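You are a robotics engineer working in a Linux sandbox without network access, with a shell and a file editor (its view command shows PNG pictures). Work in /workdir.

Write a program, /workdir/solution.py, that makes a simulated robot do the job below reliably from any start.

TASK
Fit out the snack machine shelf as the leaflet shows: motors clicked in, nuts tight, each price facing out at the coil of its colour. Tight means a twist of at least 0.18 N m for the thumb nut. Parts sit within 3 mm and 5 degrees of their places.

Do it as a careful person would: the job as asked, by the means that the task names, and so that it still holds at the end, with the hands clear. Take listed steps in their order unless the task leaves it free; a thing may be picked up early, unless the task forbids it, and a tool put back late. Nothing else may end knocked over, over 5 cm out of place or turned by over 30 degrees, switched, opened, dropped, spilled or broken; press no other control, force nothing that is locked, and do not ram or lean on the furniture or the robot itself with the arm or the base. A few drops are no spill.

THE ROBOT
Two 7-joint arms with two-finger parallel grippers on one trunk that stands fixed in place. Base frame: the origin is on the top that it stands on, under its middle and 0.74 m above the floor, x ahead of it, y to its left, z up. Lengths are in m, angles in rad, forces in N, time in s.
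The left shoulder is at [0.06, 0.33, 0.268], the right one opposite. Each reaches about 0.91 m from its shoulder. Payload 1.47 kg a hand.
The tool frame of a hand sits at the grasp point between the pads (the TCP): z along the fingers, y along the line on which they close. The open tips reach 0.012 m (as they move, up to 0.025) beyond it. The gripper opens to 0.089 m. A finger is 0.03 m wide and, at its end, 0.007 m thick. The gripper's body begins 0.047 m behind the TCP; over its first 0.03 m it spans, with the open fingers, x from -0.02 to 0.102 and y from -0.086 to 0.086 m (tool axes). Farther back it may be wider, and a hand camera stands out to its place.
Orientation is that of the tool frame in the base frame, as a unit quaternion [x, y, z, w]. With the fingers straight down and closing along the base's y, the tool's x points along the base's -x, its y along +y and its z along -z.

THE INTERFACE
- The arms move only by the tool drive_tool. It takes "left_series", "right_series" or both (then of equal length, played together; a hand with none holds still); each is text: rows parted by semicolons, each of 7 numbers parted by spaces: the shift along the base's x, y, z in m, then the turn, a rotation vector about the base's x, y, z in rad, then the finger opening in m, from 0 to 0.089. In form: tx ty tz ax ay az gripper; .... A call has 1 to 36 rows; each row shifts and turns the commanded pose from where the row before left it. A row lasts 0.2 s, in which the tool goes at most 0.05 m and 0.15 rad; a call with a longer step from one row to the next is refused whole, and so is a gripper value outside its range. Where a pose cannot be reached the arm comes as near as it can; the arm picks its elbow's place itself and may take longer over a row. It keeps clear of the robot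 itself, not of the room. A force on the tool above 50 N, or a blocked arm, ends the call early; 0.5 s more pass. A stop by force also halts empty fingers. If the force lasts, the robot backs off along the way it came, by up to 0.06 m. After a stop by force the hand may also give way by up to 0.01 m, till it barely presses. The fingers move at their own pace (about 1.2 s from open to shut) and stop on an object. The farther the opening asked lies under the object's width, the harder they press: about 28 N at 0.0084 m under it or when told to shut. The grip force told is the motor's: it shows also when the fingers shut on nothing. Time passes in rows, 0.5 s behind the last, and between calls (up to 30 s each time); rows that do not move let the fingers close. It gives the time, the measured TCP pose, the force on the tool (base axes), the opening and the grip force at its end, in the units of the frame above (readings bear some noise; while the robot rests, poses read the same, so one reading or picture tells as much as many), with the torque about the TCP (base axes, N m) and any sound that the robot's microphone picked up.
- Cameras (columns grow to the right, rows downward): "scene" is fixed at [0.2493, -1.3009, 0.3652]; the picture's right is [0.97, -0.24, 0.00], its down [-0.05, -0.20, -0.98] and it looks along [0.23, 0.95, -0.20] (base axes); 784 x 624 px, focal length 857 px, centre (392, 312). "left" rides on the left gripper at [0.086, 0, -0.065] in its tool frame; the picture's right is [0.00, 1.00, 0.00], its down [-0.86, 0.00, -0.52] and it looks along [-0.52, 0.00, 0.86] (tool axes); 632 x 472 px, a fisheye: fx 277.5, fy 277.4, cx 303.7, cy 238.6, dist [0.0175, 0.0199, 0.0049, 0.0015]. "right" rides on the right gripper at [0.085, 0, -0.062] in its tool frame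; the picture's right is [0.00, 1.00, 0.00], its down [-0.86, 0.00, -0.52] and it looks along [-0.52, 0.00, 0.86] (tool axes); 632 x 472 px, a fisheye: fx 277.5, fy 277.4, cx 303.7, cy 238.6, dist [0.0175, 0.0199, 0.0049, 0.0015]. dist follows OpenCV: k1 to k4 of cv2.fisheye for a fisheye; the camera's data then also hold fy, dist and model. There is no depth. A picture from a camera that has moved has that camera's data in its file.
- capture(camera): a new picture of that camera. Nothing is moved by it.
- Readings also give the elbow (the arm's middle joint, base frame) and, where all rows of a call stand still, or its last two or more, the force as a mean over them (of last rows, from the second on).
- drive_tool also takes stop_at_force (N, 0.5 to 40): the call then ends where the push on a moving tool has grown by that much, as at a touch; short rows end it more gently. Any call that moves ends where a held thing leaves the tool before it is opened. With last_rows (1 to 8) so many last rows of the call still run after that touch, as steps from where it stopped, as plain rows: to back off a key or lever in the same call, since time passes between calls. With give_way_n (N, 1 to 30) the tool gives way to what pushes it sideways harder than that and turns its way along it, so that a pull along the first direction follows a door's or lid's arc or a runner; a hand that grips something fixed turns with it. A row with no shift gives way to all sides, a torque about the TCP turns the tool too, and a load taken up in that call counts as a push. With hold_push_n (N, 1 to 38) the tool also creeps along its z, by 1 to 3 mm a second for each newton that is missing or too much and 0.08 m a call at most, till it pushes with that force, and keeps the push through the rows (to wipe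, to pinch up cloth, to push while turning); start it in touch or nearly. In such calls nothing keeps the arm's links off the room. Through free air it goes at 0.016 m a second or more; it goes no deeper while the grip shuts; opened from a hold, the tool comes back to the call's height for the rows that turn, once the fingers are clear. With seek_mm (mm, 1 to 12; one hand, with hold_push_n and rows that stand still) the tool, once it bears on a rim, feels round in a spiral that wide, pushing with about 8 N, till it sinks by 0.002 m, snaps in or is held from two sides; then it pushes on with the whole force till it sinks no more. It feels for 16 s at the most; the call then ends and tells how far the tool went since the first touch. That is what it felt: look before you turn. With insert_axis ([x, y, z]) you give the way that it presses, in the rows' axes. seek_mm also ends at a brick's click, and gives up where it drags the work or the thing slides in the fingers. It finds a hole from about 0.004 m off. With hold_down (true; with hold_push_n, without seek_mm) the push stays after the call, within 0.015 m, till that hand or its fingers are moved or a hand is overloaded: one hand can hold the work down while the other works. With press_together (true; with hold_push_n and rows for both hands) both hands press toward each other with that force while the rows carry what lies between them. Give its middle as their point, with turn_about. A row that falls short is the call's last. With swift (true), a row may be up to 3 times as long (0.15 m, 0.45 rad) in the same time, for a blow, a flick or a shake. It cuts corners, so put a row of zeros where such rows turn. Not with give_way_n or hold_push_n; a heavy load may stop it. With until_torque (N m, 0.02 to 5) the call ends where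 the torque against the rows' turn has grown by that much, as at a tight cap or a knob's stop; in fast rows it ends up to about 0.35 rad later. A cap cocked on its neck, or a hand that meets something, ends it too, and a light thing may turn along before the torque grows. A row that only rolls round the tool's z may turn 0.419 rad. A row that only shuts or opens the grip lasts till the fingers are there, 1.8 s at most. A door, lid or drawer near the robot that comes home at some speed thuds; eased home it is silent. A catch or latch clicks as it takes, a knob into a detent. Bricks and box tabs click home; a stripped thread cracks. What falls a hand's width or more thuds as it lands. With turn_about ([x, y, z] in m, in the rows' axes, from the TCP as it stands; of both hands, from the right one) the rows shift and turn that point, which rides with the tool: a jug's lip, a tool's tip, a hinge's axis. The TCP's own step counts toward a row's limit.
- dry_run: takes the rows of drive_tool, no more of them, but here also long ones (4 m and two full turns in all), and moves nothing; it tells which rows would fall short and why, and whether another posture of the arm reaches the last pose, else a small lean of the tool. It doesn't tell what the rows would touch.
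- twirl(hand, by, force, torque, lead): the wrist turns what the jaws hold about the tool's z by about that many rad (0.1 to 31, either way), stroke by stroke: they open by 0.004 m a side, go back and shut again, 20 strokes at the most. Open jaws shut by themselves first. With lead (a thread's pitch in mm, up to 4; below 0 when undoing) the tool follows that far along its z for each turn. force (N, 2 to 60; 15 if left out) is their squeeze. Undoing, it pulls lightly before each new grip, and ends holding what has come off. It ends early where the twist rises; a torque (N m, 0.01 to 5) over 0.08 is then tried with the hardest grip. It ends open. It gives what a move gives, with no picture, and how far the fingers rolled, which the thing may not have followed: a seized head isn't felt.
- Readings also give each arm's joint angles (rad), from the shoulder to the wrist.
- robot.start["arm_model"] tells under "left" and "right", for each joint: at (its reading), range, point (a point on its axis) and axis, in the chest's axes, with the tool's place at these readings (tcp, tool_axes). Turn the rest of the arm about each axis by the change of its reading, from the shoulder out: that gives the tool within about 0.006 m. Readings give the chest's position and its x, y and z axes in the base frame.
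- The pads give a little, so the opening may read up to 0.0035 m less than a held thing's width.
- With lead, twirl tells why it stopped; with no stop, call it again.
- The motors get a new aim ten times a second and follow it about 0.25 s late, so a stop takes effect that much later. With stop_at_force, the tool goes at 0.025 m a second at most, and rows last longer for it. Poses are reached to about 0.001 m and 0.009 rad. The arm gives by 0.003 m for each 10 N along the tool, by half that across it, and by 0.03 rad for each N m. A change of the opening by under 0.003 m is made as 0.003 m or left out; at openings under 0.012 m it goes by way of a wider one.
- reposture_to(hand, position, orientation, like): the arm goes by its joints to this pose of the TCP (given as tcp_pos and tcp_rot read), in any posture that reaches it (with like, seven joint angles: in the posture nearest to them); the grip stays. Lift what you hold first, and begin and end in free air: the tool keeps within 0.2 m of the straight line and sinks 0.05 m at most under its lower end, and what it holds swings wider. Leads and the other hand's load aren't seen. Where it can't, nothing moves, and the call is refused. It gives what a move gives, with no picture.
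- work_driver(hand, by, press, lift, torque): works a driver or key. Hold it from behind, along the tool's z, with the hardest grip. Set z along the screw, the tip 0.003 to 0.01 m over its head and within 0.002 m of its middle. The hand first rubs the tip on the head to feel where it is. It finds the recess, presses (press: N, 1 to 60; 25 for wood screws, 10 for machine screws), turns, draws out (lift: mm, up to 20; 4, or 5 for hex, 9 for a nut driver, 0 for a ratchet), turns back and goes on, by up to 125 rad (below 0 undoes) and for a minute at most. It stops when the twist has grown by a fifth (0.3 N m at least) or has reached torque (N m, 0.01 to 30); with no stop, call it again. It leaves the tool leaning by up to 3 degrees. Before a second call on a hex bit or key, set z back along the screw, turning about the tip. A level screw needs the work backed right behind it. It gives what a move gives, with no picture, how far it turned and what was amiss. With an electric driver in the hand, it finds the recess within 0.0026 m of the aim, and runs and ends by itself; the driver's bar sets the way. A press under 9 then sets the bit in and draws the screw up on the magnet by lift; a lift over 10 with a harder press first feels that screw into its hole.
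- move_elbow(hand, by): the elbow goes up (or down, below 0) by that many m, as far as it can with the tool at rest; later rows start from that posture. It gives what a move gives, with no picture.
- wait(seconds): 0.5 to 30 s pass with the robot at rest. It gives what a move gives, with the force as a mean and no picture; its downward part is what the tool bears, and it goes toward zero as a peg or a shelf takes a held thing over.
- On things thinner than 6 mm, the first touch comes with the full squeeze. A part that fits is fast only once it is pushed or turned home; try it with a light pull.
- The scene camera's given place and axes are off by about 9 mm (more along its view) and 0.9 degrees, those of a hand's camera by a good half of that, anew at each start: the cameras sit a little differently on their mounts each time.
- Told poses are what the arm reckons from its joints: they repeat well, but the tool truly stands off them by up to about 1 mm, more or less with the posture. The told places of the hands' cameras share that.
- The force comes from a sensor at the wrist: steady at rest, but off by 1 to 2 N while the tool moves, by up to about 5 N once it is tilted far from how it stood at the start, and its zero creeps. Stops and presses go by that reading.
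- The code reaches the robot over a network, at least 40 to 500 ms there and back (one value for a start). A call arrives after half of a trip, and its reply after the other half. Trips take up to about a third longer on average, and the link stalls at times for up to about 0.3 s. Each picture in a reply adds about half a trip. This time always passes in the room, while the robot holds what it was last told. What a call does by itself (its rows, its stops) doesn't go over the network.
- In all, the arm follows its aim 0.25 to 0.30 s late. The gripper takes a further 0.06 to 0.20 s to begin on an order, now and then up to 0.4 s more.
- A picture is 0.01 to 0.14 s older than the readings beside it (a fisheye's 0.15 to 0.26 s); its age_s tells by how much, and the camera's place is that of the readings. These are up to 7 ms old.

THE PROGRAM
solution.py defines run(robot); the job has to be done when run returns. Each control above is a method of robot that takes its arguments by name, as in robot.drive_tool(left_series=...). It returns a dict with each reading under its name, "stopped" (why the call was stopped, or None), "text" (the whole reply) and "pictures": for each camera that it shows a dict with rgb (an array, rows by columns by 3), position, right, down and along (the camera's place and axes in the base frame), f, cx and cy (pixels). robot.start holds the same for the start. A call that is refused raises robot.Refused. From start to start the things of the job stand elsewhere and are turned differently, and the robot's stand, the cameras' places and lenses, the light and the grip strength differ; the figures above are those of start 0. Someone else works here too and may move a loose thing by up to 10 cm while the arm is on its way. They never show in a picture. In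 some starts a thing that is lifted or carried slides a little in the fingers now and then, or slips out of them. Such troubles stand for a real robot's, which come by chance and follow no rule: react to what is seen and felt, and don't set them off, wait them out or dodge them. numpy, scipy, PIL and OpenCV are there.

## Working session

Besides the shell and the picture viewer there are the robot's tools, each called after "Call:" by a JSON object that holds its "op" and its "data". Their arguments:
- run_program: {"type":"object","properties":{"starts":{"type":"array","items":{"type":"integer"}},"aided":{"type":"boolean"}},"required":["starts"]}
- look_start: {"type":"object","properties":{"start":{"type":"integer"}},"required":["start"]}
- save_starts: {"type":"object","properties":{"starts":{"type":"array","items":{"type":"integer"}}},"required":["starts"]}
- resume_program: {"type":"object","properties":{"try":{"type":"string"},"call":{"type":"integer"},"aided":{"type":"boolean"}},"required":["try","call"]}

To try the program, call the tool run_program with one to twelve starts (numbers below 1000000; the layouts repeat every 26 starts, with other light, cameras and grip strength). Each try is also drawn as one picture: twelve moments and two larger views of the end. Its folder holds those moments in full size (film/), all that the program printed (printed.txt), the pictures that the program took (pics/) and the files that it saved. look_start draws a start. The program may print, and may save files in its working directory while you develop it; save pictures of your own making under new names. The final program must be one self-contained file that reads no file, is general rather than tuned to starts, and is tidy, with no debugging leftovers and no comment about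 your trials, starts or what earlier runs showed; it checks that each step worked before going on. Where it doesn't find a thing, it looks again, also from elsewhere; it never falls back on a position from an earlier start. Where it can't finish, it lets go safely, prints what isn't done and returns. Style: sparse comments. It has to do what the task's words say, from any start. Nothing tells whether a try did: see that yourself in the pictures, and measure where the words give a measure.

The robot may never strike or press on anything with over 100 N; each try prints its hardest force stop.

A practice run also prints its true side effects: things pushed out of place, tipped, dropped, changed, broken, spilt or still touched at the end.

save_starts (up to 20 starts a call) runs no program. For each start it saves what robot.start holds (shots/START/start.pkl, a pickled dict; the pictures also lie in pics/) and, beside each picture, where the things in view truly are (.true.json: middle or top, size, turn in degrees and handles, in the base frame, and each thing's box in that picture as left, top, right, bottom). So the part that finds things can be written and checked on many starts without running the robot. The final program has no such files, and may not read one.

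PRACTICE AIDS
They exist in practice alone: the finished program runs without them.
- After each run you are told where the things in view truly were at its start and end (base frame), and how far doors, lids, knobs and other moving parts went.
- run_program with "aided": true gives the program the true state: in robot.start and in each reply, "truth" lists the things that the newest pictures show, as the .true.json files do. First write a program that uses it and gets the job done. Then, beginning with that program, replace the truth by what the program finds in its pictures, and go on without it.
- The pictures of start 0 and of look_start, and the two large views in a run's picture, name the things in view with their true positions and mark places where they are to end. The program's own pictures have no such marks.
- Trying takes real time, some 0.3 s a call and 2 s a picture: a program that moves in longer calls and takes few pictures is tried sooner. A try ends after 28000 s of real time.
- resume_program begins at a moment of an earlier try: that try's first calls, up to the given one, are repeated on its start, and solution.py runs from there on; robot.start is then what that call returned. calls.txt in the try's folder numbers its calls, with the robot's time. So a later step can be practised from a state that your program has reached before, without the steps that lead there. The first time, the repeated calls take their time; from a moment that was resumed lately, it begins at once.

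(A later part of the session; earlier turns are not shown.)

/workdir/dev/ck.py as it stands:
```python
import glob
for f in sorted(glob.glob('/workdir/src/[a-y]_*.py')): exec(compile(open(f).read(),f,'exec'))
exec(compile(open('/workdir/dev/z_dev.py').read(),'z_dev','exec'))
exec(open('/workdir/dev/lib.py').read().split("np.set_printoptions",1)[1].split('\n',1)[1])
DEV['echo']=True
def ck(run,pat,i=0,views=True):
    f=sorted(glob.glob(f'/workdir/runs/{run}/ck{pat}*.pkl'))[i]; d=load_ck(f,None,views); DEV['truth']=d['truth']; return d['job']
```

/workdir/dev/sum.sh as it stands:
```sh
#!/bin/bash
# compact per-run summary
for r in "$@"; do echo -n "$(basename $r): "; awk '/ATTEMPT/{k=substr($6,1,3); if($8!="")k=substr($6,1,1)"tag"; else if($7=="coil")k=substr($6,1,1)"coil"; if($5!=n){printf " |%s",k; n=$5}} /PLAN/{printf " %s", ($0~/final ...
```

```bash
cd /workdir; ls; ls runs | tail -20; wc src/*; dev/sum.sh runs/026_* 2>&1 | head -120
```

```text
__pycache__
dev
pics
runs
shots
solution.py
src
start0
v
023_start35
023_start39
023_start42
024_start39
025_start52
025_start54
025_start58
025_start63
025_start65
025_start66
025_start68
025_start69
026_start70
026_start71
026_start72
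026_start73
026_start74
026_start75
026_start76
026_start77
    76    205   1667 src/a_math.py
   100    636   5289 src/b_shape.py
    62    370   2876 src/c_kin.py
   241   1895  13011 src/d_parts.py
   356   2176  18084 src/e_arm.py
   260   1542  13713 src/f_view.py
   308   2451  19052 src/g_find.py
   391   2554  21559 src/h_cell.py
   235   1724  13948 src/i_plan.py
   207    998   9627 src/j_act.py
   121    461   4578 src/k_job.py
  2357  15012 123404 total
026_start70:  |div Fi |div Fi |mot F |mot r [take:the grasp missed@197] r S |mot r F |rcoil Fi |ycoil Fi |gcoil Fi |cov Fi |thu Fi |thu Fiii [verify:in its seat@473] F |rtag Fii |ytag Fi |gtag Fii END t1452 c154 228
026_start71:  |div Fi |div Fi |mot F |mot r F |mot r F |rcoil Fi |ycoil Fi |gcoil Fi |cov Fi |thu Fii |thu F [tighten:not get tight@412] F |rtag Fi |ytag Fii |gtag Fi END t1409 c138 231
026_start72:  |div Fii |div Fi |mot F |mot r S |mot r F [size_up:something has moved@237] F |rcoil Fi |ycoil Fi |gcoil Fi |cov Fi |thu F [take:the grasp missed@356] F ki |thu Fi |rtag Fi |ytag Fi |gtag Fi END t1253 c117 226
026_start73:  |div Fi |div Fi |mot r F |mot r S |mot r F |rcoil Fi |ycoil Fi |gcoil Fi |cov Fi |thu Fi |thu Fi |rtag Fii |ytag Fi |gtag Fi END t1331 c134 225
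026_start74:  |div Fi |div F [size_up:something has moved@121] F 23.1 Si |mot F [bring:the measured one@177] r F |mot r F |mot r [bring:the measured one@291] r F 6.2 k |rcoil Fi |ycoil Fi |gcoil Fi |cov Fi |thu Fi |thu Fii |rtag Fi |ytag F 5.3 Si |gtag Fi END t1523 c154 225
026_start75:  |div Fi |div Fii |mot F |mot r F |mot r F |rcoil Fi |ycoil Fi |gcoil F 10.9 11.2 S 9.6 kiii [verify:in its seat@381] Fi |cov Fi |thu Fi |thu Fi |rtag Fi |ytag Fii |gtag Fi END t1349 c141 227
026_start76:  |div Fi |div Fi |mot r S 8.8 k |mot r S |mot r r F 7.8 k |rcoil Fi |ycoil Fi |gcoil Fi |cov Fi |thu r F ki |thu F 3.2 kii |rtag Fii |ytag r r r r r r r r r r r r r r END t1781 c179 224
026_start77:  |div Fi |div Fi |mot F |mot r F |mot r F |rcoil Fi |ycoil Fi |gcoil Fi |cov Fi |thu Fii |thu Fi |rtag Fii |ytag Fi |gtag Fi END t1186 c114 224
```

```bash
cd /workdir; cat src/d_parts.py src/i_plan.py src/k_job.py
```

```text
# ---------------------------------------------------------------- the parts (mm)

WOOD, DARK, BLACK, GREY, STEEL, WHITE, IVORY, BLUE, RED, YELLOW, GREEN = range(11)
UNSEEN = 255
LANES = {RED: -72, YELLOW: 0, GREEN: 72}
TURNS = {RED: 4, YELLOW: 5, GREEN: 7}
NAMES = {RED: 'red', YELLOW: 'yellow', GREEN: 'green'}
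FLOOR, STUD_Y, POST_TOP, POCKET_Y = 5.8, 101.9, 63.5, -120.4


def tip(opening):
    """How far the finger tips reach beyond the TCP."""
    return (np.sqrt(55 ** 2 - (opening / MM / 2 - 9) ** 2) - 30.5) * MM


def hand_boxes(opening):
    o, t = opening / MM / 2, tip(opening) / MM
    finger = [((-15.6, 15.6), (o, o + 7), (t - 39, t - 2)), ((-13.6, 13.6), (o, o + 7), (t - 2, t)),
              ((-7.7, 7.7), (o, o + 14), (t - 39, t - 7.3)),
              ((-17, 17), (max(o - 16, 0), o + 22), (-50, t - 37)), ((-12, 12), (0, o + 36), (-60, min(t - 50, -36)))]
    body = [((-22, 22), (-64 - 0.55 * o, 64 + 0.55 * o), (-82, -45)), ((-42, 42), (-55, 55), (-160, -75)),
            ((20, 105), (-19, 19), (-135, -44)), ((-66, -20), (-26, 26), (-135, -86))]
    return np.array(finger + [(x, (-y[1], -y[0]), z) for x, y, z in finger] + body) * MM


def finger_shape(opening):
    o, t = opening / MM / 2, tip(opening) / MM
    plate = [(s * x, z) for s in (1, -1) for x, z in ((13.6, t), (15.6, t - 2), (15.6, t - 39))]
    return Shape([solid for s in (1, -1) for solid in (
        prism(plate, 1, (s * (o + 0.2), s * (o + 7)), BLACK),
        box((-7.7, 7.7), (s * (o + 7), s * (o + 13.9)), (t - 39, t - 7.3), BLACK))], 2.0)


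class Grasp:
    def __init__(self, pose, width, gapes, cost, firm):
        self.pose, self.width, self.gapes, self.cost, self.firm = pose, width * MM, np.array(gapes) * MM, cost, firm


def pinches(point, across, toward, leans, width, depth, spares=(20, 12, 7), cost=0.0, firm=False):
    """Grasps that close along across at a point, their tips depth beyond it. Firm ones may fit the part."""
    found = []
    for lean, sense in itertools.product(np.radians(leans), (1, -1)):
        axes = np.c_[np.cross(sense * across, toward), sense * across, toward]
        pose = shift(*np.array(point) * MM) @ turn(across, lean) @ frame(axes)
        found.append(Grasp(pose @ shift(0, 0, depth * MM - tip(width * MM)), width,
                           [np.clip(width + s, 12.5, 88) for s in spares], cost + firm * 2 * abs(lean), firm))
    return found


def resting(shape, down):
    T = frame(Rotation.align_vectors([-Z], [down])[0].as_matrix())
    return moved(T, (0, 0, -carry(T, shape.corners)[:, 2].min()))


def centred(shape, rest):
    return moved(rest, carry(rest, shape.middle) * (-1, -1, 0))


def turns_about(point, axes, angles):
    centre = shift(*np.array(point) * MM)
    return [centre @ turn(axis, angle) @ inv(centre) for axis in axes for angle in np.radians(angles)]


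class Kind:
    """A shape with the ways it can lie, be held and be mistaken. The rise takes it clear of its seat."""

    def __init__(self, name, colour, shape, downs=(-Z,), grasps=(), twins=(0.0,), rise=0.0, mixups=()):
        self.name, self.colour, self.shape, self.grasps, self.rise = name, colour, shape, list(grasps), rise * MM
        self.rests = [resting(shape, np.array(down, float)) for down in downs]
        self.twins, self.mixups = [turn(Z, angle) for angle in twins], list(mixups)
        self.hull = shape.cloud[ConvexHull(shape.cloud).vertices]
        self.bounds = np.stack([shape.cloud.min(0), shape.cloud.max(0)], 1)
        marked = shape.patches[shape.patch_colours == colour]
        self.mark, self.mark_size = marked.mean(0), np.sort(np.ptp(marked, axis=0))[1] * 0.6

    def foot(self, pose):
        return carry(pose, self.shape.corners)[:, 2].min()


def shelf_kind():
    solids = [box((-108.2, 108.2), (-126, 123), (0, FLOOR), DARK), box((-108.2, 108.2), (123, 126), (0, 17), DARK),
              box((-108.2, 108.2), (-126, -114.4), (FLOOR, 9.1), DARK),
              box((-108.2, 108.2), (71.9, 75.9), (FLOOR, 23.2), DARK)]
    solids += [box(xs, (71.9, 75.9), (23.2, 37.2), DARK) for xs in ((-108.2, -78), (-66, -6), (6, 66), (78, 108.2))]
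    for s in (1, -1):
        solids.append(box((s * 108.2, s * 111), (-126, 123), (0, 37), DARK))
        for x in LANES.values():
            edge = POCKET_Y + s * 5.8
            solids += [
                prism(ring(2.8, 8, (x + s * 12, 103.8)), 2, (FLOOR, 13), STEEL),
                prism([(x + s * u, z) for u, z in ((26.5, 9.1), (26.5, 20.2), (24.6, 20.2), (23.5, 17.7), (23.5, 9.1))],
                      1, (-126, -114.4), DARK),
                prism([(edge - s * v, z) for v, z in ((0, 9.1), (0, 20.2), (1.8, 20.2), (2.9, 17.7), (2.9, 9.1))],
                      0, (x - 26.5, x + 26.5), DARK)]
        for x, ys in itertools.product((-36, 36), ((-110.45, -102.4), (64, 71.9))):
            cheek = ((5.35, FLOOR), (5.35, 29.1), (3.8, 29.1), (2.46, 25.4), (2.46, FLOOR))
            solids.append(prism([(x + s * u, z) for u, z in cheek], 1, ys, DARK))
        solids += [prism(ring(7, 6, (s * 36, STUD_Y), 0.5), 2, (FLOOR, POST_TOP), STEEL),
                   prism(ring(2.8, 12, (s * 36, STUD_Y)), 2, (POST_TOP, 76), STEEL),
                   box((s * 30.65, s * 41.35), (-114.1, -110.45), (FLOOR, 29.1), DARK)]
    return Kind('shelf', DARK, Shape(solids), mixups=turns_about((0, 0, 0), [Z], (90, 180, 270)))


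def divider_kind():
    outline = [(-90.25, 0), (-90.25, 35.5), (-66.25, 56), (90.25, 56), (90.25, 0)]
    grasps = []
    for y in (0, -25, 25, -50, 50, 70):
        grasps += pinches((0, y, 45), X, -Z, (0, -15, 15, -30, 30), 4, 11, cost=abs(y) / 25, firm=True)
    for y in (0, -25, 25, -48, 48, 70):
        grasps += pinches((0, y, 28), Z, X, (0, 180), 56, 1.6, cost=abs(y) / 50)
        grasps += pinches((0, y, 8), X, Z, (0,), 4, 8, cost=1 + abs(y) / 50)
    grasps += pinches((0, 82, 28), X, -Y, (0,), 4, 8, cost=2.0) + pinches((0, -82, 20), X, Y, (0,), 4, 8, cost=2.0)
    return Kind('divider', GREY, Shape([prism(outline, 0, (-2, 2), GREY)]), (-Z, X, -X), grasps, rise=26,
                mixups=turns_about((0, 0, 28), np.eye(3), [180]))


def motor_kind():
    solids = [box((-20, 20), (-15, 12), (0, 11), BLUE), box((-19.8, 19.8), (-11.8, 11.8), (11, 56.8), BLUE),
              box((-17, 17), (-9, 9), (56.8, 57.1), WHITE), box((-14, 14), (-27, -11.8), (11, 19), IVORY)]
    solids += [prism([(s * x, z) for x, z in ((14, 19), (14, 44), (5.9, 44), (4.4, 41), (4.4, 19))],
                     1, (-27, -11.8), IVORY) for s in (1, -1)]
    around = range(0, 360, 15)
    grasps = pinches((0, 0, 51), Y, -Z, (0,), 24, 5.5, firm=True)
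    grasps += pinches((0, 0, 30), X, -Z, around, 40, 8, (24, 14, 8))
    grasps += pinches((0, 0, 44), X, -Z, around, 40, 8, (24, 14, 8), cost=0.6)
    grasps += pinches((0, -7.5, 28), Y, -Z, around, 39, 4, (24, 14, 8), cost=0.8)
    grasps += pinches((0, 0, 28.5), Z, X, range(0, 360, 30), 57, 6, cost=1.0)
    grasps += pinches((0, 0, 53), Y, -Z, (-12, 12), 24, 4.5, cost=2.0, firm=True)
    grasps += pinches((0, -7, 32), X, -Z, (30, 45, 60), 40, 8, (24, 14, 8), cost=0.3)
    return Kind('motor', BLUE, Shape(solids, 2.0), (-Z, -Y, Y, X, -X, Z), grasps, rise=14,
                mixups=turns_about((0, 0, 28.5), np.eye(3), [180]))


def coil_kind(colour):
    pitch = 160 / TURNS[colour]

    def wire(t):
        angle = 2 * np.pi * (t + 0.75)
        return np.stack([25.5 * np.cos(angle), -4 - pitch * t, 27.2 + 25.5 * np.sin(angle)], -1)

    solids = [prism(ring(29.39, 8, (0, 27.2), 0.5), 1, (-6, 6), colour), box((-4, 4), (6, 28), (22.2, 32.2), colour)]
    grasps = []
    for t in np.arange(0.5, TURNS[colour], 1 / 24):
        point = wire(t)
        inward = unit(np.array([0, point[1], 27.2]) - point)
        if abs(point[1] + 58) < 34:
            across = unit(np.cross(wire(t + 1e-3) - wire(t - 1e-3), inward))
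            firm = inward[2] < -0.85
            cost = abs(point[1] + 58) / 15 + firm * 3 * abs(inward[0])
            grasps += pinches(point, across, inward, (0,), 4, min(pitch / 4.6, 6.5), (min(pitch - 14.5, 14), 6), cost, firm)
    helix = wire(np.linspace(0.1, TURNS[colour], 44 * TURNS[colour]))
    downs = [(np.sin(a), 0, -np.cos(a)) for a in np.arange(8) * np.pi / 4]
    return Kind(NAMES[colour] + ' coil', colour, Shape(solids, 2.5, helix, 2.0), downs, grasps, rise=30,
                mixups=turns_about((0, 0, 27.2), [Y], range(45, 360, 45)))


def cover_kind():
    solids = [box((-104, 104), (-24, 24), (0, 2.6), STEEL), box((-4, 4), (-18, 18), (2.6, 21), BLACK)]
    solids += [prism(ring(3.9, 8, (x, 0)), 2, (2.6, 2.8), STEEL) for x in (-36, 36)]
    grasps = pinches((0, 0, 13), X, -Z, (0,), 8, 8, firm=True)
    grasps += pinches((0, 0, 16), X, -Z, (-15, 15, -30, 30), 8, 5, firm=True)
    grasps += pinches((0, 0, 16), Y, -Z, (0, -15, 15, -30, 30), 36, 5, cost=1.5, firm=True)
    for x in (-25, 25):
        grasps += pinches((x, 0, 1.3), Y, Z, (0, -30, 30), 48, 5, cost=1.0)
    return Kind('cover', STEEL, Shape(solids), (-Z, (0.19, 0, 1), (0, 0.7, 1)), grasps, (0, np.pi), rise=16)


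def nut_kind():
    solids = [prism(ring(12.2, 24), 2, (4, 16), BLACK), prism(ring(8, 16), 2, (0, 4), BLACK)]
    grasps = []
    for angle in np.radians(range(0, 180, 30)):
        across = np.array([np.cos(angle), np.sin(angle), 0])
        grasps += pinches((0, 0, 10), across, -Z, (0,), 24, 5, firm=True)
        grasps += pinches((0, 0, 9), across, -Z, (-35, 35), 24, 0) + pinches((0, 0, 7.8), across, -Z, (-145, 145), 24, 0)
    return Kind('thumb nut', BLACK, Shape(solids, 2.0), (-Z, Z, X), grasps, np.arange(12) * np.pi / 6, rise=8,
                mixups=turns_about((0, 0, 8), [X], [180]))


def tag_kind(colour):
    solids = [box((-23, 23), (-2.4, 2.4), (0, 32), colour), box((-18, 18), (-2.6, -2.4), (14, 29), WHITE)]
    grasps = pinches((0, 0, 25), Y, -Z, (0,), 4.8, 6, firm=True)
    grasps += pinches((0, 0, 27), Y, -Z, (-20, 20), 4.8, 5, firm=True)
    grasps += pinches((0, 0, 10), X, Y, (0, 180), 46, 2) + pinches((0, 0, 16), Z, Y, (0, 180), 32, 2, cost=1.0)
    for point, toward in (((0, 0, 6), Z), ((17, 0, 16), -X), ((-17, 0, 16), X)):
        grasps += pinches(point, Y, toward, (0,), 4.8, 5, cost=1.0)
    for point, across, width in (((0, 0, 10), X, 46), ((0, 0, 16), Z, 32)):
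        grasps += pinches(point, across, Y, (0, 180), width, 0.7, cost=3.0)
        grasps += pinches(point, across, Y, (-14, 14, 166, 194), width, -1.3, cost=4.0)
    return Kind(NAMES[colour] + ' price tag', colour, Shape(solids, 2.0), (-Z, -Y, Y), grasps, rise=13,
                mixups=turns_about((0, 0, 16), np.eye(3), [180]))


@functools.lru_cache(12)
def hand_kind(millimetres):
    return Kind('hand', UNSEEN, Shape([box(*b, UNSEEN) for b in hand_boxes(millimetres * MM) / MM], 6.0))


SHELF, DIVIDER, MOTOR, COVER, NUT = shelf_kind(), divider_kind(), motor_kind(), cover_kind(), nut_kind()
COILS = {colour: coil_kind(colour) for colour in LANES}
TAGS = {colour: tag_kind(colour) for colour in LANES}
LEAFLET = Kind('leaflet', WHITE, Shape([prism([(-96.5, 1), (53.5, 264.4), (55, 263.4), (-95, 0)], 0, (-210, 210), WHITE),
                                        box((-210, 210), (-90, 96.5), (-3, 2), STEEL)], 6.0))
LEAFLET.rests = [np.eye(4)]
THIN = (DIVIDER, *TAGS.values())
RACK = Kind('rack', WOOD, Shape([box((-42, 42), (-60, 60), (0, 4), WOOD)]
                                + [box((-42, 42), (y - 6, y + 6), (4, 22), WOOD) for y in (-50, 50)]))
HOLDER = Kind('holder', WOOD, Shape([box((-30, 30), (-72, 72), (0, 4), WOOD)]
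                                    + [box((-26, 26), (y - 5.5, y + 5.5), (4, 15), WOOD) for y in (-55, 0, 55)]))
FULL_RACK = Kind('rack of dividers', GREY, Shape(RACK.shape.solids + [
    Solid(DIVIDER.shape.corners / MM + (x, 0, 8), GREY) for x in (-22, 22)]), mixups=[turn(Z, np.pi)])
PERCH = {DIVIDER: 8, **dict.fromkeys(TAGS.values(), 5)}
SLOTS = {RACK: np.array([(x, 0, 8) for x in (-22, 22)]) * MM, HOLDER: np.array([(0, y, 5) for y in (-55, 0, 55)]) * MM}
COLUMN = Kind('column', WHITE, Shape([prism(ring(radius, 12), 2, zs, WHITE) for radius, zs in (
    (65, (0, 14)), (49, (14, 200)), (72, (200, 330)))] + [box((-95, -40), (-15, 15), (20, 60), WHITE)], 6.0))
MAST = Kind('mast', BLACK, Shape([
    prism(ring(47, 12), 2, (0, 60), BLACK), box((-128, 80), (-28, 28), (60, 116), BLACK),
    prism([(-24, 116), (24, 116), (-20, 800), (-130, 800)], 1, (-21, 21), BLACK)], 6.0))


class Thing:
    """A part at a pose in the base frame or, while an arm holds it, in that arm's tool frame."""

    def __init__(self, kind, pose):
        self.kind, self.pose = kind, pose
        self.arm = self.seat = None
        self.lost = self.tilted = self.checked = False
        self.haunts, self.failures, self.refits = [], {}, 0

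    @property
    def middle(self):
        return carry(self.pose, self.kind.shape.middle)

    @property
    def placed(self):
        return self.pose if self.arm is None else self.arm.pose @ self.pose

    @property
    def cloud(self):
        return carry(self.placed, self.kind.shape.cloud)


# ---------------------------------------------------------------- choosing how to move a part

HANDS_APART = 0.004
MEETING_PLACES = list(itertools.product((0.25, 0.34, 0.43), (-0.08, 0.02), (0.17, 0.25)))


class Hold:
    """An arm on a part in one pose: the grasp, the joint angles, the opening that clears it and what all that costs."""

    def __init__(self, arm, grasp, pose, q, cost):
        self.arm, self.grasp, self.pose, self.q, self.cost = arm, grasp, pose, q, cost
        self.gape = self.back = self.lift = self.pick = self.reached = self.onward = None
        self.home, self.topples = self, False

    @property
    def tool(self):
        return self.pose @ self.grasp.pose

    @property
    def hand(self):
        return Thing(hand_kind(round(self.grasp.width / MM)), self.tool)

    @property
    def poised(self):
        return self.tool @ shift(0, 0, -self.back)

    @property
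    def hover(self):
        return moved(self.tool, self.lift * Z)


def holds(arm, pairs, around):
    """Those pairs of a grasp and a part's pose that the arm reaches from above, the handiest first."""
    pairs = [(grasp, pose, cost) for grasp, pose, cost in pairs if (pose[2, :3] @ grasp.pose[:3, 2]) < -0.35]
    if not pairs:
        return []
    tools = np.array([pose @ grasp.pose for grasp, pose, _ in pairs])
    joints, strains = arm.postures(tools, around)
    found = [Hold(arm, grasp, pose, q, cost + strain + 3 * (1 + T[2, 2]))
             for (grasp, pose, cost), T, q, strain in zip(pairs, tools, joints, strains) if strain < np.inf]
    return sorted(found, key=lambda hold: hold.cost)


def workable(hold, kind, around):
    """Whether the hand has room there and on its way in and out; sets the opening and adds what a tight fit costs."""
    arm, T, grasp = hold.arm, hold.tool, hold.grasp
    berth = around.berth(arm.links(hold.q))[0]
    if around.hand_gap(T, grasp.width, 0.001) < 0.0003 or berth < BERTH[0]:
        return False
    hold.cost += 12 * np.exp((BERTH[0] - berth) / 0.02)
< truncated lines 294-319 >
...y=lambda hold: hold.cost)


class Planner:
    """Plans for one part, with everything else where it is now."""

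    def __init__(self, table, thing):
        self.table, self.thing, self.kind = table, thing, thing.kind
        self.arounds = {arm: table.around(arm, thing, idle_arm=False) for arm in table.arms.values()}

    def picks(self, pose, grasps, count):
        return [hold for arm, around in self.arounds.items() for hold in first_workable(
            holds(arm, [(g, pose, g.cost + self.thing.failures.get((arm, g), 0)) for g in grasps], around), self.kind, self.arounds, count)]

    def puts(self, choices):
        """Holds for putting down, from pairs of a pick and a target with its extra cost."""
        found = []
        for arm, around in self.arounds.items():
            pairs = [(pick.grasp, target, pick.cost + extra) for pick, target, extra in choices if pick.arm is arm]
            found += holds(arm, pairs, around)
        picks = {(pick.arm, pick.grasp): pick for pick, _, _ in choices}
        for put in found:
            put.pick = picks[put.arm, put.grasp]
            put.cost += 0.25 * np.abs(put.q - put.pick.q).max() + 3 * norm(put.tool[:3, 3] - put.pick.tool[:3, 3])
        return sorted(found, key=lambda hold: hold.cost)

    def portable(self, put):
        """Whether there is a way from the pick to a clear place just above the put; sets how high that is."""
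        arm, around, pick = put.arm, self.arounds[put.arm], put.pick
        put.lift = next((lift for lift in np.arange(0.012, 0.12, 0.004)
                         if around.load_gap(moved(put.pose, lift * Z), self.kind) > 0.006), 0.12) + 0.012
        q = arm.nearby(put.hover, put.q)
        return q is not None and bool(arm.route(around, pick.tool, pick.q, put.hover, q, pick.grasp.width,
                                                (self.kind, inv(pick.grasp.pose)))) and self.reachable(pick)

    def reachable(self, pick):
        if pick.pose is self.thing.pose and pick.reached is None:
            q = pick.arm.nearby(pick.poised, pick.q)
            around = self.table.around(pick.arm, idle_arm=False)
            pick.reached = q is not None and bool(pick.arm.way(around, pick.poised, q, max(pick.gape, 0.05)))
        return pick.reached is not False

    def in_place(self):
        """A hold on a part that is to stay where it is."""
        picks = sorted(self.picks(self.thing.pose, [g for g in self.kind.grasps if g.firm], 6), key=lambda hold: hold.cost)
        pick = next(filter(self.reachable, picks), None)
        if pick:
            pick.pick, pick.lift = pick, 0.0
        return pick

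    def direct(self, pose, seat, count=4):
        """The best way to take the part from a pose straight to its seat, if there is one."""
        picks = self.picks(pose, [g for g in self.kind.grasps if g.firm], 4 * count)
        puts = self.puts([(pick, seat @ twin, 0) for pick in picks for twin in self.kind.twins])
        return next(filter(self.portable, first_workable(puts, self.kind, self.arounds, 2 * count)), None)

    def seatings(self, arm, seat, count):
        """The handiest holds in which an arm puts the part in its seat."""
        pairs = [(g, seat @ twin, g.cost + self.thing.failures.get((arm, g), 0))
                 for g in self.kind.grasps if g.firm for twin in self.kind.twins[:2]]
        return first_workable(holds(arm, pairs, self.arounds[arm]), self.kind, self.arounds, count)

    def spots(self, near, seat, count):
        """Free places on the table, each as the level pose of the part's middle, and how awkward they are."""
        random, table = np.random.default_rng(int(10 * sum(self.thing.failures.values()))), self.table
        points = np.c_[near[:2] + random.normal(size=(4000, 2)) * random.choice((0.06, 0.15, 0.35), (4000, 1)), np.zeros(4000)]
        clutter = np.vstack([t.cloud for t in table.known(self.thing)])
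        room = cKDTree(clutter[clutter[:, 2] < 0.15, :2]).query(points[:, :2])[0] - self.kind.shape.radius
        reach = {arm: norm(points[:, :2] - arm.chain.shoulder[:2]) for arm in self.arounds}
        costs = {arm: min((put.cost for put in self.seatings(arm, seat, 3)), default=30) for arm in self.arounds}
        odd = np.min([((reach[arm] - 0.48) / 0.17) ** 4 + np.exp((0.25 - reach[table.other(arm)]) / 0.02) + cost
                      for arm, cost in costs.items()], axis=0) - min(costs.values())
        free = np.flatnonzero((room > 0.012) & (odd < 5) & within(table.sides, points, self.kind.shape.radius + 0.05))[:count]
        return [(planar(*points[i, :2], random.uniform(0, 2 * np.pi)), 3 * np.exp(-room[i] / 0.025) + odd[i]) for i in free]

    def useful(self, pose, seat):
        """The grasps that take the part from a pose to its seat, to a rest that is tilted less or to the other hand."""
        better = [rest for rest in self.kind.rests if tilt(rest, seat) < tilt(pose, seat) - 0.2]
        takers = [g for g in self.kind.grasps if g.firm and self.kind in (*THIN, COVER)]
        return [g for g in self.kind.grasps if self.clears_table(g, pose)
                and (g.firm or any(self.clears_table(g, rest) for rest in better)
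                     or any(room_between(g, taker) >= HANDS_APART for taker in takers))]

    def rest(self, pose, seat, worst):
        """The best way to put the part on the table, less than worst off its seated tilt, to take it on from there."""
        rests = [centred(self.kind.shape, rest) for rest in self.kind.rests if tilt(rest, seat) < worst]
        grasps = [g for g in self.kind.grasps if any(self.clears_table(g, rest) for rest in rests)]
        picks = self.picks(pose, grasps, 12)
        ways = [(pick, rest, 8 * tilt(rest, seat)) for pick in picks for rest in rests if self.clears_table(pick.grasp, rest)]
        ways = sorted(ways, key=lambda way: way[0].cost + way[2] + 3 * (1 + way[1][2, :3] @ way[0].grasp.pose[:3, 2]))[:10]
        spots = self.spots(pose[:3, 3], seat, 1800 // len(ways)) if ways else []
        puts = self.puts([(pick, spot @ rest, odd + off) for pick, rest, off in ways for spot, odd in spots])
        best, checked = None, 0
        for put in puts[:300]:
            if checked > 25 or best and put.cost > best.cost - 3:
                break
            if workable(put, self.kind, self.arounds[put.arm]):
                checked += 1
                onward = self.direct(put.pose, seat, 1) if tilt(put.pose, seat) < 0.1 else min(
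                    self.picks(put.pose, self.useful(put.pose, seat), 1), key=lambda hold: hold.cost, default=None)
                if onward and (not best or put.cost + onward.cost < best.cost) and self.portable(put):
                    best, put.cost = put, put.cost + onward.cost
        return best

    def topple(self, pose, seat):
        """A way to take the part anyhow and lean it on a free place, where it will fall over."""
        shape, spots = self.kind.shape, self.spots(pose[:3, 3], seat, 80)
        puts = self.puts([(pick, spot @ rest, odd) for pick in self.picks(pose, self.kind.grasps, 4) for side in (-0.6, 0.6)
                          for rest in [centred(shape, resting(shape, pick.grasp.pose[:3, :3] @ (0, side, 1)))] for spot, odd in spots])
        put = next(filter(self.portable, first_workable(puts, self.kind, self.arounds, 12)), None)
        if put:
            put.topples = True
        return put

    def meetings(self, pick, put):
        """Pairs of holds in mid-air, where the arm of the pick holds the part out to that of the put."""
        room, giving, taking = room_between(pick.grasp, put.grasp), pick.grasp.pose[:3, 2], put.grasp.pose[:3, 2]
        if room < HANDS_APART:
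            return []
        across = unit(put.arm.chain.shoulder - pick.arm.chain.shoulder)
        level = frame(Rotation.align_vectors([-Z, across], [unit(giving + taking), unit(giving - taking)])[0].as_matrix())
        poses = [shift(*place) @ turn(Z, yaw) @ level @ shift(*-self.kind.shape.middle) for place in MEETING_PLACES for yaw in (-0.6, 0, 0.6)]
        gives, takes = ({id(hold.pose): hold for hold in holds(arm, [(grasp, pose, cost) for pose in poses], self.arounds[arm])}
                        for arm, grasp, cost in ((pick.arm, pick.grasp, pick.cost), (put.arm, put.grasp, put.cost + 6 * np.exp(-room / 0.006))))
        return [(gives[key], takes[key], pick, put) for key in gives if key in takes]

    def handover(self, pose, seat):
        """The best way to hold the part out to the other arm, which takes it onward to its seat."""
        puts = {arm: self.seatings(self.table.other(arm), seat, 14) for arm in self.arounds}
        options = [option for pick in self.picks(pose, self.kind.grasps, 8) for put in puts[pick.arm] for option in self.meetings(pick, put)]
        upright = centred(self.kind.shape, self.kind.rests[0])
        for give, take, pick, put in sorted(options, key=lambda option: option[0].cost + option[1].cost)[:80]:
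            give.pick, give.onward, put.pick = pick, put, take
            if all(workable(a, self.kind, self.table.around(a.arm, self.thing, hold=b)) for a, b in ((take, give), (give, take))) \
                    and self.portable(give) and self.portable(put):
                homes = self.puts([(take, spot @ upright, odd) for spot, odd in self.spots(take.pose[:3, 3], seat, 300)])
                take.home = next(iter(first_workable(homes, self.kind, self.arounds, 3)), None)
                if take.home:
                    return give
        return None

    @staticmethod
    def clears_table(grasp, rest):
        T = rest @ grasp.pose
        return T[2, 2] < -0.35 and all(carry(T, corners_of(hand_boxes(opening)))[:, 2].min() > 0.0003
                                       for opening in (grasp.width, grasp.gapes[-1]))

    def next_move(self, seat):
        """A hold to put the part with, its pick beside it, and whether that puts it in its seat."""
        pose = self.thing.pose
        direct, off = self.direct(pose, seat), tilt(pose, seat)
        if direct and direct.cost < 14:
            return direct, True
        rest = self.rest(pose, seat, max(off - 0.2, 0.1))
        if direct and (not rest or direct.cost < rest.cost + 3):
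            return direct, True
        return (rest or self.handover(pose, seat) or self.rest(pose, seat, off + 0.2) or self.rest(pose, seat, np.inf)
                or self.topple(pose, seat)), False


# ---------------------------------------------------------------- the job

STEPS = [(kind, shift(*np.array(place) * MM)) for kind, place in (
    *((DIVIDER, (x, -19.3, FLOOR)) for x in (-36, 36)),
    *((MOTOR, (x, 105.7, FLOOR)) for x in LANES.values()),
    *((COILS[colour], (x, 64, 6)) for colour, x in LANES.items()),
    (COVER, (0, STUD_Y, POST_TOP)),
    *((NUT, (x, STUD_Y, 67)) for x in (-36, 36)),
    *((TAGS[colour], (x, POCKET_Y, 9.5)) for colour, x in LANES.items()))]


class Job:
    def __init__(self, robot):
        self.table, self.errands = Table(robot), []

    def pending(self):
        return [(kind, seat) for kind, seat in STEPS
                if not any(t.checked and np.array_equal(t.seat, seat) for t in self.table.parts)]

    def find_lost(self):
        if self.table.shelf.lost:
            self.table.follow_shelf()
        for thing in self.table.parts:
            if thing.lost:
                self.table.locate(thing, thing.middle)
                self.table.follow_stands()

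    def plan(self, kind, seat):
        """The next errand toward a seat, and whether it ends there."""
        seated = self.table.shelf.pose @ seat
        loose = [t for t in self.table.parts if t.kind is kind and t.seat is None]
        for thing in sorted(loose, key=lambda t: tilt(t.pose, seated) + norm(t.middle - seated[:3, 3]) + 0.1 * sum(t.failures.values())):
            planner, (off, angle) = Planner(self.table, thing), misfit(kind, thing.pose, seated)
            stays = angle < 0.2 and (kind is NUT and off < 0.0078 or kind is MOTOR and off < 0.004 and sum(thing.failures.values()) < 4)
            put, final = (planner.in_place(), True) if stays else planner.next_move(seated)
            if put:
                return Errand(self.table, thing, put), final
        for thing in loose:
            thing.failures[None] = thing.failures.get(None, 0) + 0.1
            self.table.lose(thing)
        raise Snag('no way to take it')

    def attempt(self, kind, seat):
        table = self.table
        self.recover()
        self.find_lost()
        for thing in [t for t in table.parts if t.kind is kind and not t.checked]:
            off, angle = misfit(kind, thing.pose, table.shelf.pose @ seat)
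            if thing.seat is not None or kind not in (MOTOR, NUT) and off < 0.002 and angle < 0.05:
                thing.seat, thing.pose = seat, table.shelf.pose @ seat
                return table.verify(thing)
        errand, final = self.plan(kind, seat)
        self.errands = [errand]
        errand.size_up()
        errand.take()
        if final:
            return errand.fit(seat)
        errand.bring()
        if not errand.put.onward:
            return errand.set_down()
        taker = Errand(table, errand.thing, errand.put.onward)
        self.errands.append(taker)
        taker.take_over(errand)
        taker.fit(seat)

    def recover(self):
        for errand in self.errands:
            if errand.arm.load:
                errand.give_up()
        for arm in self.table.arms.values():
            self.table.edge_away(arm)

    def prepare(self):
        table = self.table
        for stage in (table.survey, table.find_shelf, table.take_stock):
            things = list(table.things)
            try:
                stage()
            except Snag as snag:
                print(f'Looking round: {snag}')
                table.things = things
                self.recover()
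                stage()

    def work(self):
        tries = {}
        while self.pending():
            kind, seat = self.pending()[0]
            tries[id(seat)] = tries.get(id(seat), 0) + 1
            if tries[id(seat)] > 14:
                raise Snag(f'the {kind.name} cannot be fitted')
            try:
                self.attempt(kind, seat)
            except Snag as snag:
                print(f'{kind.name}: {snag}')

    def stand_clear(self):
        for _ in range(5):
            try:
                self.recover()
                for arm in self.table.arms.values():
                    if arm.aim[2, 3] < 0.17:
                        arm.glide(moved(arm.aim, (0.2 - arm.aim[2, 3]) * Z))
                return
            except Snag as snag:
                print(f'Standing clear: {snag}')


def run(robot):
    job = Job(robot)
    try:
        job.prepare()
        job.work()
    except Snag as snag:
        print(f'Stopped: {snag}')
    finally:
        job.stand_clear()
    left = [kind.name for kind, _ in job.pending()]
    print('Not done: ' + ', '.join(left) if left else 'All parts are fitted.')
```

```bash
cd /workdir; ls runs/026_start76; grep -n -i "yellow price\|plan\b" runs/026_start76/log.txt | head -80; cat dev/t24.py
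```

```text
calls.txt
ck0007_snap.pkl
ck0012_snap.pkl
ck0016_snap.pkl
ck0020_snap.pkl
ck0023_snap.pkl
ck0027_snap.pkl
ck0031_snap.pkl
ck0035_snap.pkl
ck0040_snap.pkl
ck0046_snap.pkl
ck0051_snap.pkl
ck0059_snap.pkl
ck0065_snap.pkl
ck0070_snap.pkl
ck0070_try00.pkl
ck0081_snap.pkl
ck0089_snap.pkl
ck0100_snap.pkl
ck0100_try01.pkl
ck0106_snap.pkl
ck0118_snap.pkl
ck0128_snap.pkl
ck0128_try02.pkl
ck0133_snap.pkl
ck0141_snap.pkl
ck0160_snap.pkl
ck0164_snap.pkl
ck0174_try03.pkl
ck0181_snap.pkl
ck0189_snap.pkl
ck0206_snap.pkl
ck0210_snap.pkl
ck0216_try04.pkl
ck0221_snap.pkl
ck0231_snap.pkl
ck0237_try04.pkl
ck0242_snap.pkl
ck0253_snap.pkl
ck0259_try04.pkl
ck0267_snap.pkl
ck0275_snap.pkl
ck0284_try05.pkl
ck0291_snap.pkl
ck0299_snap.pkl
ck0307_snap.pkl
ck0307_try06.pkl
ck0313_snap.pkl
ck0321_snap.pkl
ck0329_snap.pkl
ck0329_try07.pkl
ck0334_snap.pkl
ck0342_snap.pkl
ck0350_snap.pkl
ck0350_try08.pkl
ck0356_snap.pkl
ck0364_snap.pkl
ck0372_snap.pkl
ck0372_try09.pkl
ck0377_snap.pkl
ck0385_snap.pkl
ck0391_try09.pkl
ck0396_snap.pkl
ck0404_snap.pkl
ck0422_snap.pkl
ck0422_try10.pkl
ck0427_snap.pkl
ck0435_snap.pkl
ck0453_snap.pkl
ck0458_snap.pkl
ck0458_try11.pkl
ck0462_snap.pkl
ck0473_snap.pkl
ck0483_snap.pkl
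ck0488_snap.pkl
ck0488_try12.pkl
ck0495_snap.pkl
ck0503_snap.pkl
ck0509_try12.pkl
ck0514_snap.pkl
ck0519_snap.pkl
ck0524_snap.pkl
ck0532_snap.pkl
ck0538_try12.pkl
ck0541_snap.pkl
ck0549_snap.pkl
ck0555_try12.pkl
ck0558_snap.pkl
ck0566_snap.pkl
ck0572_try12.pkl
ck0575_snap.pkl
ck0583_snap.pkl
ck0589_try12.pkl
ck0592_snap.pkl
ck0600_snap.pkl
ck0606_try12.pkl
ck0609_snap.pkl
ck0617_snap.pkl
ck0623_try12.pkl
ck0626_snap.pkl
ck0634_snap.pkl
ck0640_try12.pkl
ck0643_snap.pkl
ck0651_snap.pkl
ck0657_try12.pkl
ck0660_snap.pkl
ck0668_snap.pkl
ck0674_try12.pkl
ck0677_snap.pkl
ck0685_snap.pkl
ck0691_try12.pkl
ck0694_snap.pkl
ck0702_snap.pkl
ck0708_try12.pkl
ck0711_snap.pkl
ck0719_snap.pkl
ck0725_try12.pkl
ck0728_snap.pkl
ck0736_snap.pkl
ck0743_end.pkl
film
film.png
log.txt
model.pkl
pics
printed.txt
solution.py
v0007.pkl
v0012.pkl
v0016.pkl
v0020.pkl
v0023.pkl
v0027.pkl
v0031.pkl
v0035.pkl
v0040.pkl
v0046.pkl
v0051.pkl
v0059.pkl
v0065.pkl
v0070.pkl
v0081.pkl
v0089.pkl
v0100.pkl
v0106.pkl
v0118.pkl
v0128.pkl
v0133.pkl
v0141.pkl
v0160.pkl
v0164.pkl
v0181.pkl
v0189.pkl
v0206.pkl
v0210.pkl
v0221.pkl
v0231.pkl
v0242.pkl
v0253.pkl
v0267.pkl
v0275.pkl
v0291.pkl
v0299.pkl
v0307.pkl
v0313.pkl
v0321.pkl
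v0329.pkl
v0334.pkl
v0342.pkl
v0350.pkl
v0356.pkl
v0364.pkl
v0372.pkl
v0377.pkl
v0385.pkl
v0396.pkl
v0404.pkl
v0422.pkl
v0427.pkl
v0435.pkl
v0453.pkl
v0458.pkl
v0462.pkl
v0473.pkl
v0483.pkl
v0488.pkl
v0495.pkl
v0503.pkl
v0514.pkl
v0519.pkl
v0524.pkl
v0532.pkl
v0541.pkl
v0549.pkl
v0558.pkl
v0566.pkl
v0575.pkl
v0583.pkl
v0592.pkl
v0600.pkl
v0609.pkl
v0617.pkl
v0626.pkl
v0634.pkl
v0643.pkl
v0651.pkl
v0660.pkl
v0668.pkl
v0677.pkl
v0685.pkl
v0694.pkl
v0702.pkl
v0711.pkl
v0719.pkl
v0728.pkl
v0736.pkl
67:70 t117 c44 search yellow price tag m466 l119 e0.65 c0.42 x741  ERR [-0.0, 0.0, -0.0] yaw0 tilt 0/0
74:70 t117 c53 PLAN divider final pick right g0 c0.1 gape24 back85 put right g0 c2.0 gape24 back85 lift52 
109:100 t202 c56 PLAN divider final pick right g0 c0.1 gape24 back85 put right g0 c2.3 gape24 back85 lift52 
142:128 t251 c60 PLAN motor rest pick right g38 c0.2 gape64 back85 put right g38 c1.4 gape64 back85 lift24 ONWARD left g0 c1.5 gape44 back85 [430.0, -105.5, 235.1] r[0.0, -68.9, -166.3]
191:174 t347 c69 PLAN motor rest pick right g38 c0.3 gape64 back85 put right g38 c2.9 gape64 back85 lift24 ONWARD left g170 c3.8 gape44 back85 [435.9, -105.0, 235.6] r[17.0, -66.8, -161.3]
236:216 t435 c77 PLAN motor rest pick right g36 c0.2 gape64 back85 put right g36 c15.4 gape64 back85 lift24 
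260:237 t473 c88 PLAN motor rest pick right g43 c1.4 gape64 back85 put right g43 c8.8 gape64 back85 lift24 
285:259 t520 c90 PLAN motor final pick right g0 c1.4 gape44 back85 put right g0 c4.3 gape44 back85 lift52 
314:284 t583 c92 PLAN red coil final pick right g47 c0.6 gape18 back85 put right g47 c1.5 gape18 back85 lift76 
342:307 t625 c94 PLAN yellow coil final pick right g40 c0.6 gape18 back85 put right g40 c2.2 gape18 back85 lift76 
369:329 t669 c96 PLAN green coil final pick right g77 c2.4 gape12 back85 put right g77 c5.6 gape12 back85 lift76 
395:350 t710 c99 PLAN cover final pick right g5 c1.0 gape28 back85 put right g5 c2.9 gape28 back85 lift32 
422:372 t752 c115 PLAN thumb nut rest pick right g15 c2.4 gape44 back85 put right g15 c8.2 gape44 back85 lift24 
444:391 t800 c117 PLAN thumb nut final pick right g0 c0.3 gape44 back85 put right g0 c1.9 gape44 back85 lift28 
480:422 t1032 c119 PLAN thumb nut final pick right g0 c0.4 gape44 back85 put right g0 c2.2 gape44 back85 lift28 
521:458 t1258 c121 PLAN red price tag final pick right g2 c1.2 gape25 back85 put right g2 c3.4 gape25 back85 lift32 
555:488 t1308 c124 ATTEMPT 12 yellow price tag
556:488 t1308 c146 PLAN yellow price tag rest pick right g0 c0.2 gape25 back85 put right g0 c1.6 gape25 back85 lift24 
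563:495 t1341 c146 refit True yellow price tag [0.0, 0.0, -0.1] [0.7 0.2 0. ] ERR [0.0, 1.0, -0.0] yaw0 tilt 0/0
576:506 t1362 c146 LOSE yellow price tag
580:509 t1368 c146 ATTEMPT 12 yellow price tag
585:514 t1375 c147 search yellow price tag m402 l252 e0.84 c0.71 x289  ERR [1.0, 1.0, -0.0] yaw0 tilt 90/90
590:519 t1384 c149 search yellow price tag m823 l506 e0.86 c0.72 x566  ERR [1.0, 1.0, -1.0] yaw0 tilt 90/90
592:519 t1384 c151 PLAN yellow price tag rest pick right g6 c0.8 gape66 back85 put right g6 c15.1 gape66 back85 lift24 
597:524 t1394 c151 refit True yellow price tag [0.0, -0.0, 0.0] [-0.2  0.  -0. ] ERR [1.0, 1.0, -1.0] yaw0 tilt 90/90
613:538 t1418 c152 ATTEMPT 12 yellow price tag
614:538 t1418 c154 PLAN yellow price tag rest pick right g6 c0.8 gape66 back85 put right g6 c15.1 gape66 back85 lift24 
617:541 t1423 c154 refit True yellow price tag [-0.0, 0.0, -0.2] [ 0.4 -0.5 -0. ] ERR [1.0, 1.0, -1.0] yaw0 tilt 90/90
633:555 t1449 c154 ATTEMPT 12 yellow price tag
634:555 t1449 c156 PLAN yellow price tag rest pick right g6 c0.8 gape66 back85 put right g6 c15.1 gape66 back85 lift24 
637:558 t1454 c156 refit True yellow price tag [-0.0, 0.0, -0.1] [ 0.7 -0.1 -0. ] ERR [1.0, 0.0, -1.0] yaw0 tilt 90/90
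653:572 t1479 c156 ATTEMPT 12 yellow price tag
654:572 t1479 c158 PLAN yellow price tag rest pick right g6 c0.8 gape66 back85 put right g6 c15.1 gape66 back85 lift24 
657:575 t1483 c158 refit True yellow price tag [-0.0, 0.0, 0.7] [-0.1 -0.2 -0. ] ERR [1.0, 0.0, -1.0] yaw1 tilt 90/90
673:589 t1508 c159 ATTEMPT 12 yellow price tag
674:589 t1508 c161 PLAN yellow price tag rest pick right g6 c0.8 gape66 back85 put right g6 c15.1 gape66 back85 lift24 
677:592 t1513 c161 refit True yellow price tag [-0.0, -0.0, 0.4] [ 0.6 -0.9 -0. ] ERR [2.0, 0.0, -1.0] yaw1 tilt 90/90
693:606 t1539 c161 ATTEMPT 12 yellow price tag
694:606 t1539 c163 PLAN yellow price tag rest pick right g6 c0.8 gape66 back85 put right g6 c15.0 gape66 back85 lift24 
697:609 t1544 c163 refit True yellow price tag [-0.0, 0.0, -0.1] [ 0.5 -0.5 -0. ] ERR [1.0, 0.0, -1.0] yaw-0 tilt 90/90
713:623 t1569 c164 ATTEMPT 12 yellow price tag
714:623 t1569 c166 PLAN yellow price tag rest pick right g6 c0.8 gape66 back85 put right g6 c15.1 gape66 back85 lift24 
717:626 t1574 c166 refit True yellow price tag [-0.0, 0.0, 0.1] [-0.4 -0.1 -0. ] ERR [1.0, 0.0, -1.0] yaw-0 tilt 90/90
733:640 t1599 c166 ATTEMPT 12 yellow price tag
734:640 t1599 c168 PLAN yellow price tag rest pick right g6 c0.8 gape66 back85 put right g6 c15.1 gape66 back85 lift24 
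737:643 t1604 c168 refit True yellow price tag [0.0, 0.0, -0.0] [ 0.8 -0.2 -0. ] ERR [2.0, 1.0, -1.0] yaw0 tilt 90/90
753:657 t1628 c168 ATTEMPT 12 yellow price tag
754:657 t1628 c170 PLAN yellow price tag rest pick right g6 c0.8 gape66 back85 put right g6 c15.0 gape66 back85 lift24 
757:660 t1633 c170 refit True yellow price tag [0.0, 0.0, 0.0] [ 0.8 -0.1 -0. ] ERR [1.0, 1.0, -1.0] yaw-0 tilt 90/90
773:674 t1659 c170 ATTEMPT 12 yellow price tag
774:674 t1659 c172 PLAN yellow price tag rest pick right g6 c0.8 gape66 back85 put right g6 c15.0 gape66 back85 lift24 
777:677 t1663 c172 refit True yellow price tag [-0.0, -0.0, -0.1] [ 1.1 -0.7 -0. ] ERR [1.0, 0.0, -1.0] yaw-0 tilt 90/90
793:691 t1688 c172 ATTEMPT 12 yellow price tag
794:691 t1688 c174 PLAN yellow price tag rest pick right g6 c0.8 gape66 back85 put right g6 c15.1 gape66 back85 lift24 
797:694 t1693 c174 refit True yellow price tag [-0.0, 0.0, 0.9] [-0.  -0.1 -0. ] ERR [1.0, 1.0, -1.0] yaw1 tilt 90/90
813:708 t1719 c175 ATTEMPT 12 yellow price tag
814:708 t1719 c176 PLAN yellow price tag rest pick right g6 c0.8 gape66 back85 put right g6 c15.1 gape66 back85 lift24 
817:711 t1723 c176 refit True yellow price tag [0.0, 0.0, -0.1] [ 0.4 -0.6 -0. ] ERR [1.0, 0.0, -1.0] yaw0 tilt 90/90
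833:725 t1748 c177 ATTEMPT 12 yellow price tag
834:725 t1748 c178 PLAN yellow price tag rest pick right g6 c0.8 gape66 back85 put right g6 c15.1 gape66 back85 lift24 
837:728 t1753 c178 refit True yellow price tag [0.0, 0.0, 0.1] [ 0.6 -1.1 -0. ] ERR [1.0, -0.0, -1.0] yaw-0 tilt 90/90
exec(open('/workdir/dev/ck.py').read())
run,pat,name=sys.argv[1:4]
job=ck(run,pat,views=False); tb=job.table
th=[t for t in tb.parts if t.kind.name==name and t.seat is None][0]; th.lost=False
if len(sys.argv)>4:
    for t in tb.parts:
        if t.kind.name in sys.argv[4:]: t.lost=False; t.pose=shift(3,0,0)
pl=Planner(tb,th); print(th.middle, th.pose[:3,:3].round(2))
for arm,around in pl.arounds.items():
    for i,g in enumerate(th.kind.grasps):
        T=th.pose@g.pose
        if T[2,2]>-0.35: continue
        q,c=arm.postures([T]); q2,c2=arm.postures([T],around)
        print(arm.name,i,'cost %.1f %.1f'%(c[0],c2[0]),q[0].round(2),'links %.3f berth %.3f'%(around.links_gap(arm.links(q))[0],around.berth(arm.links(q))[0]),'gap',[round(around.hand_gap(T,w),4) for w in (g.width,*g.gapes)], workable(Hold(arm,g,th.pose,q[0],0),th.kind,around))
t=time.time()
seat=[s for k,s in STEPS if k is th.kind][0]
put,final=pl.next_move(tb.shelf.pose@seat); print(time.time()-t, put and (gidx(put.pick),gidx(put),put.onward and gidx(put.onward),put.topples,final))
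```

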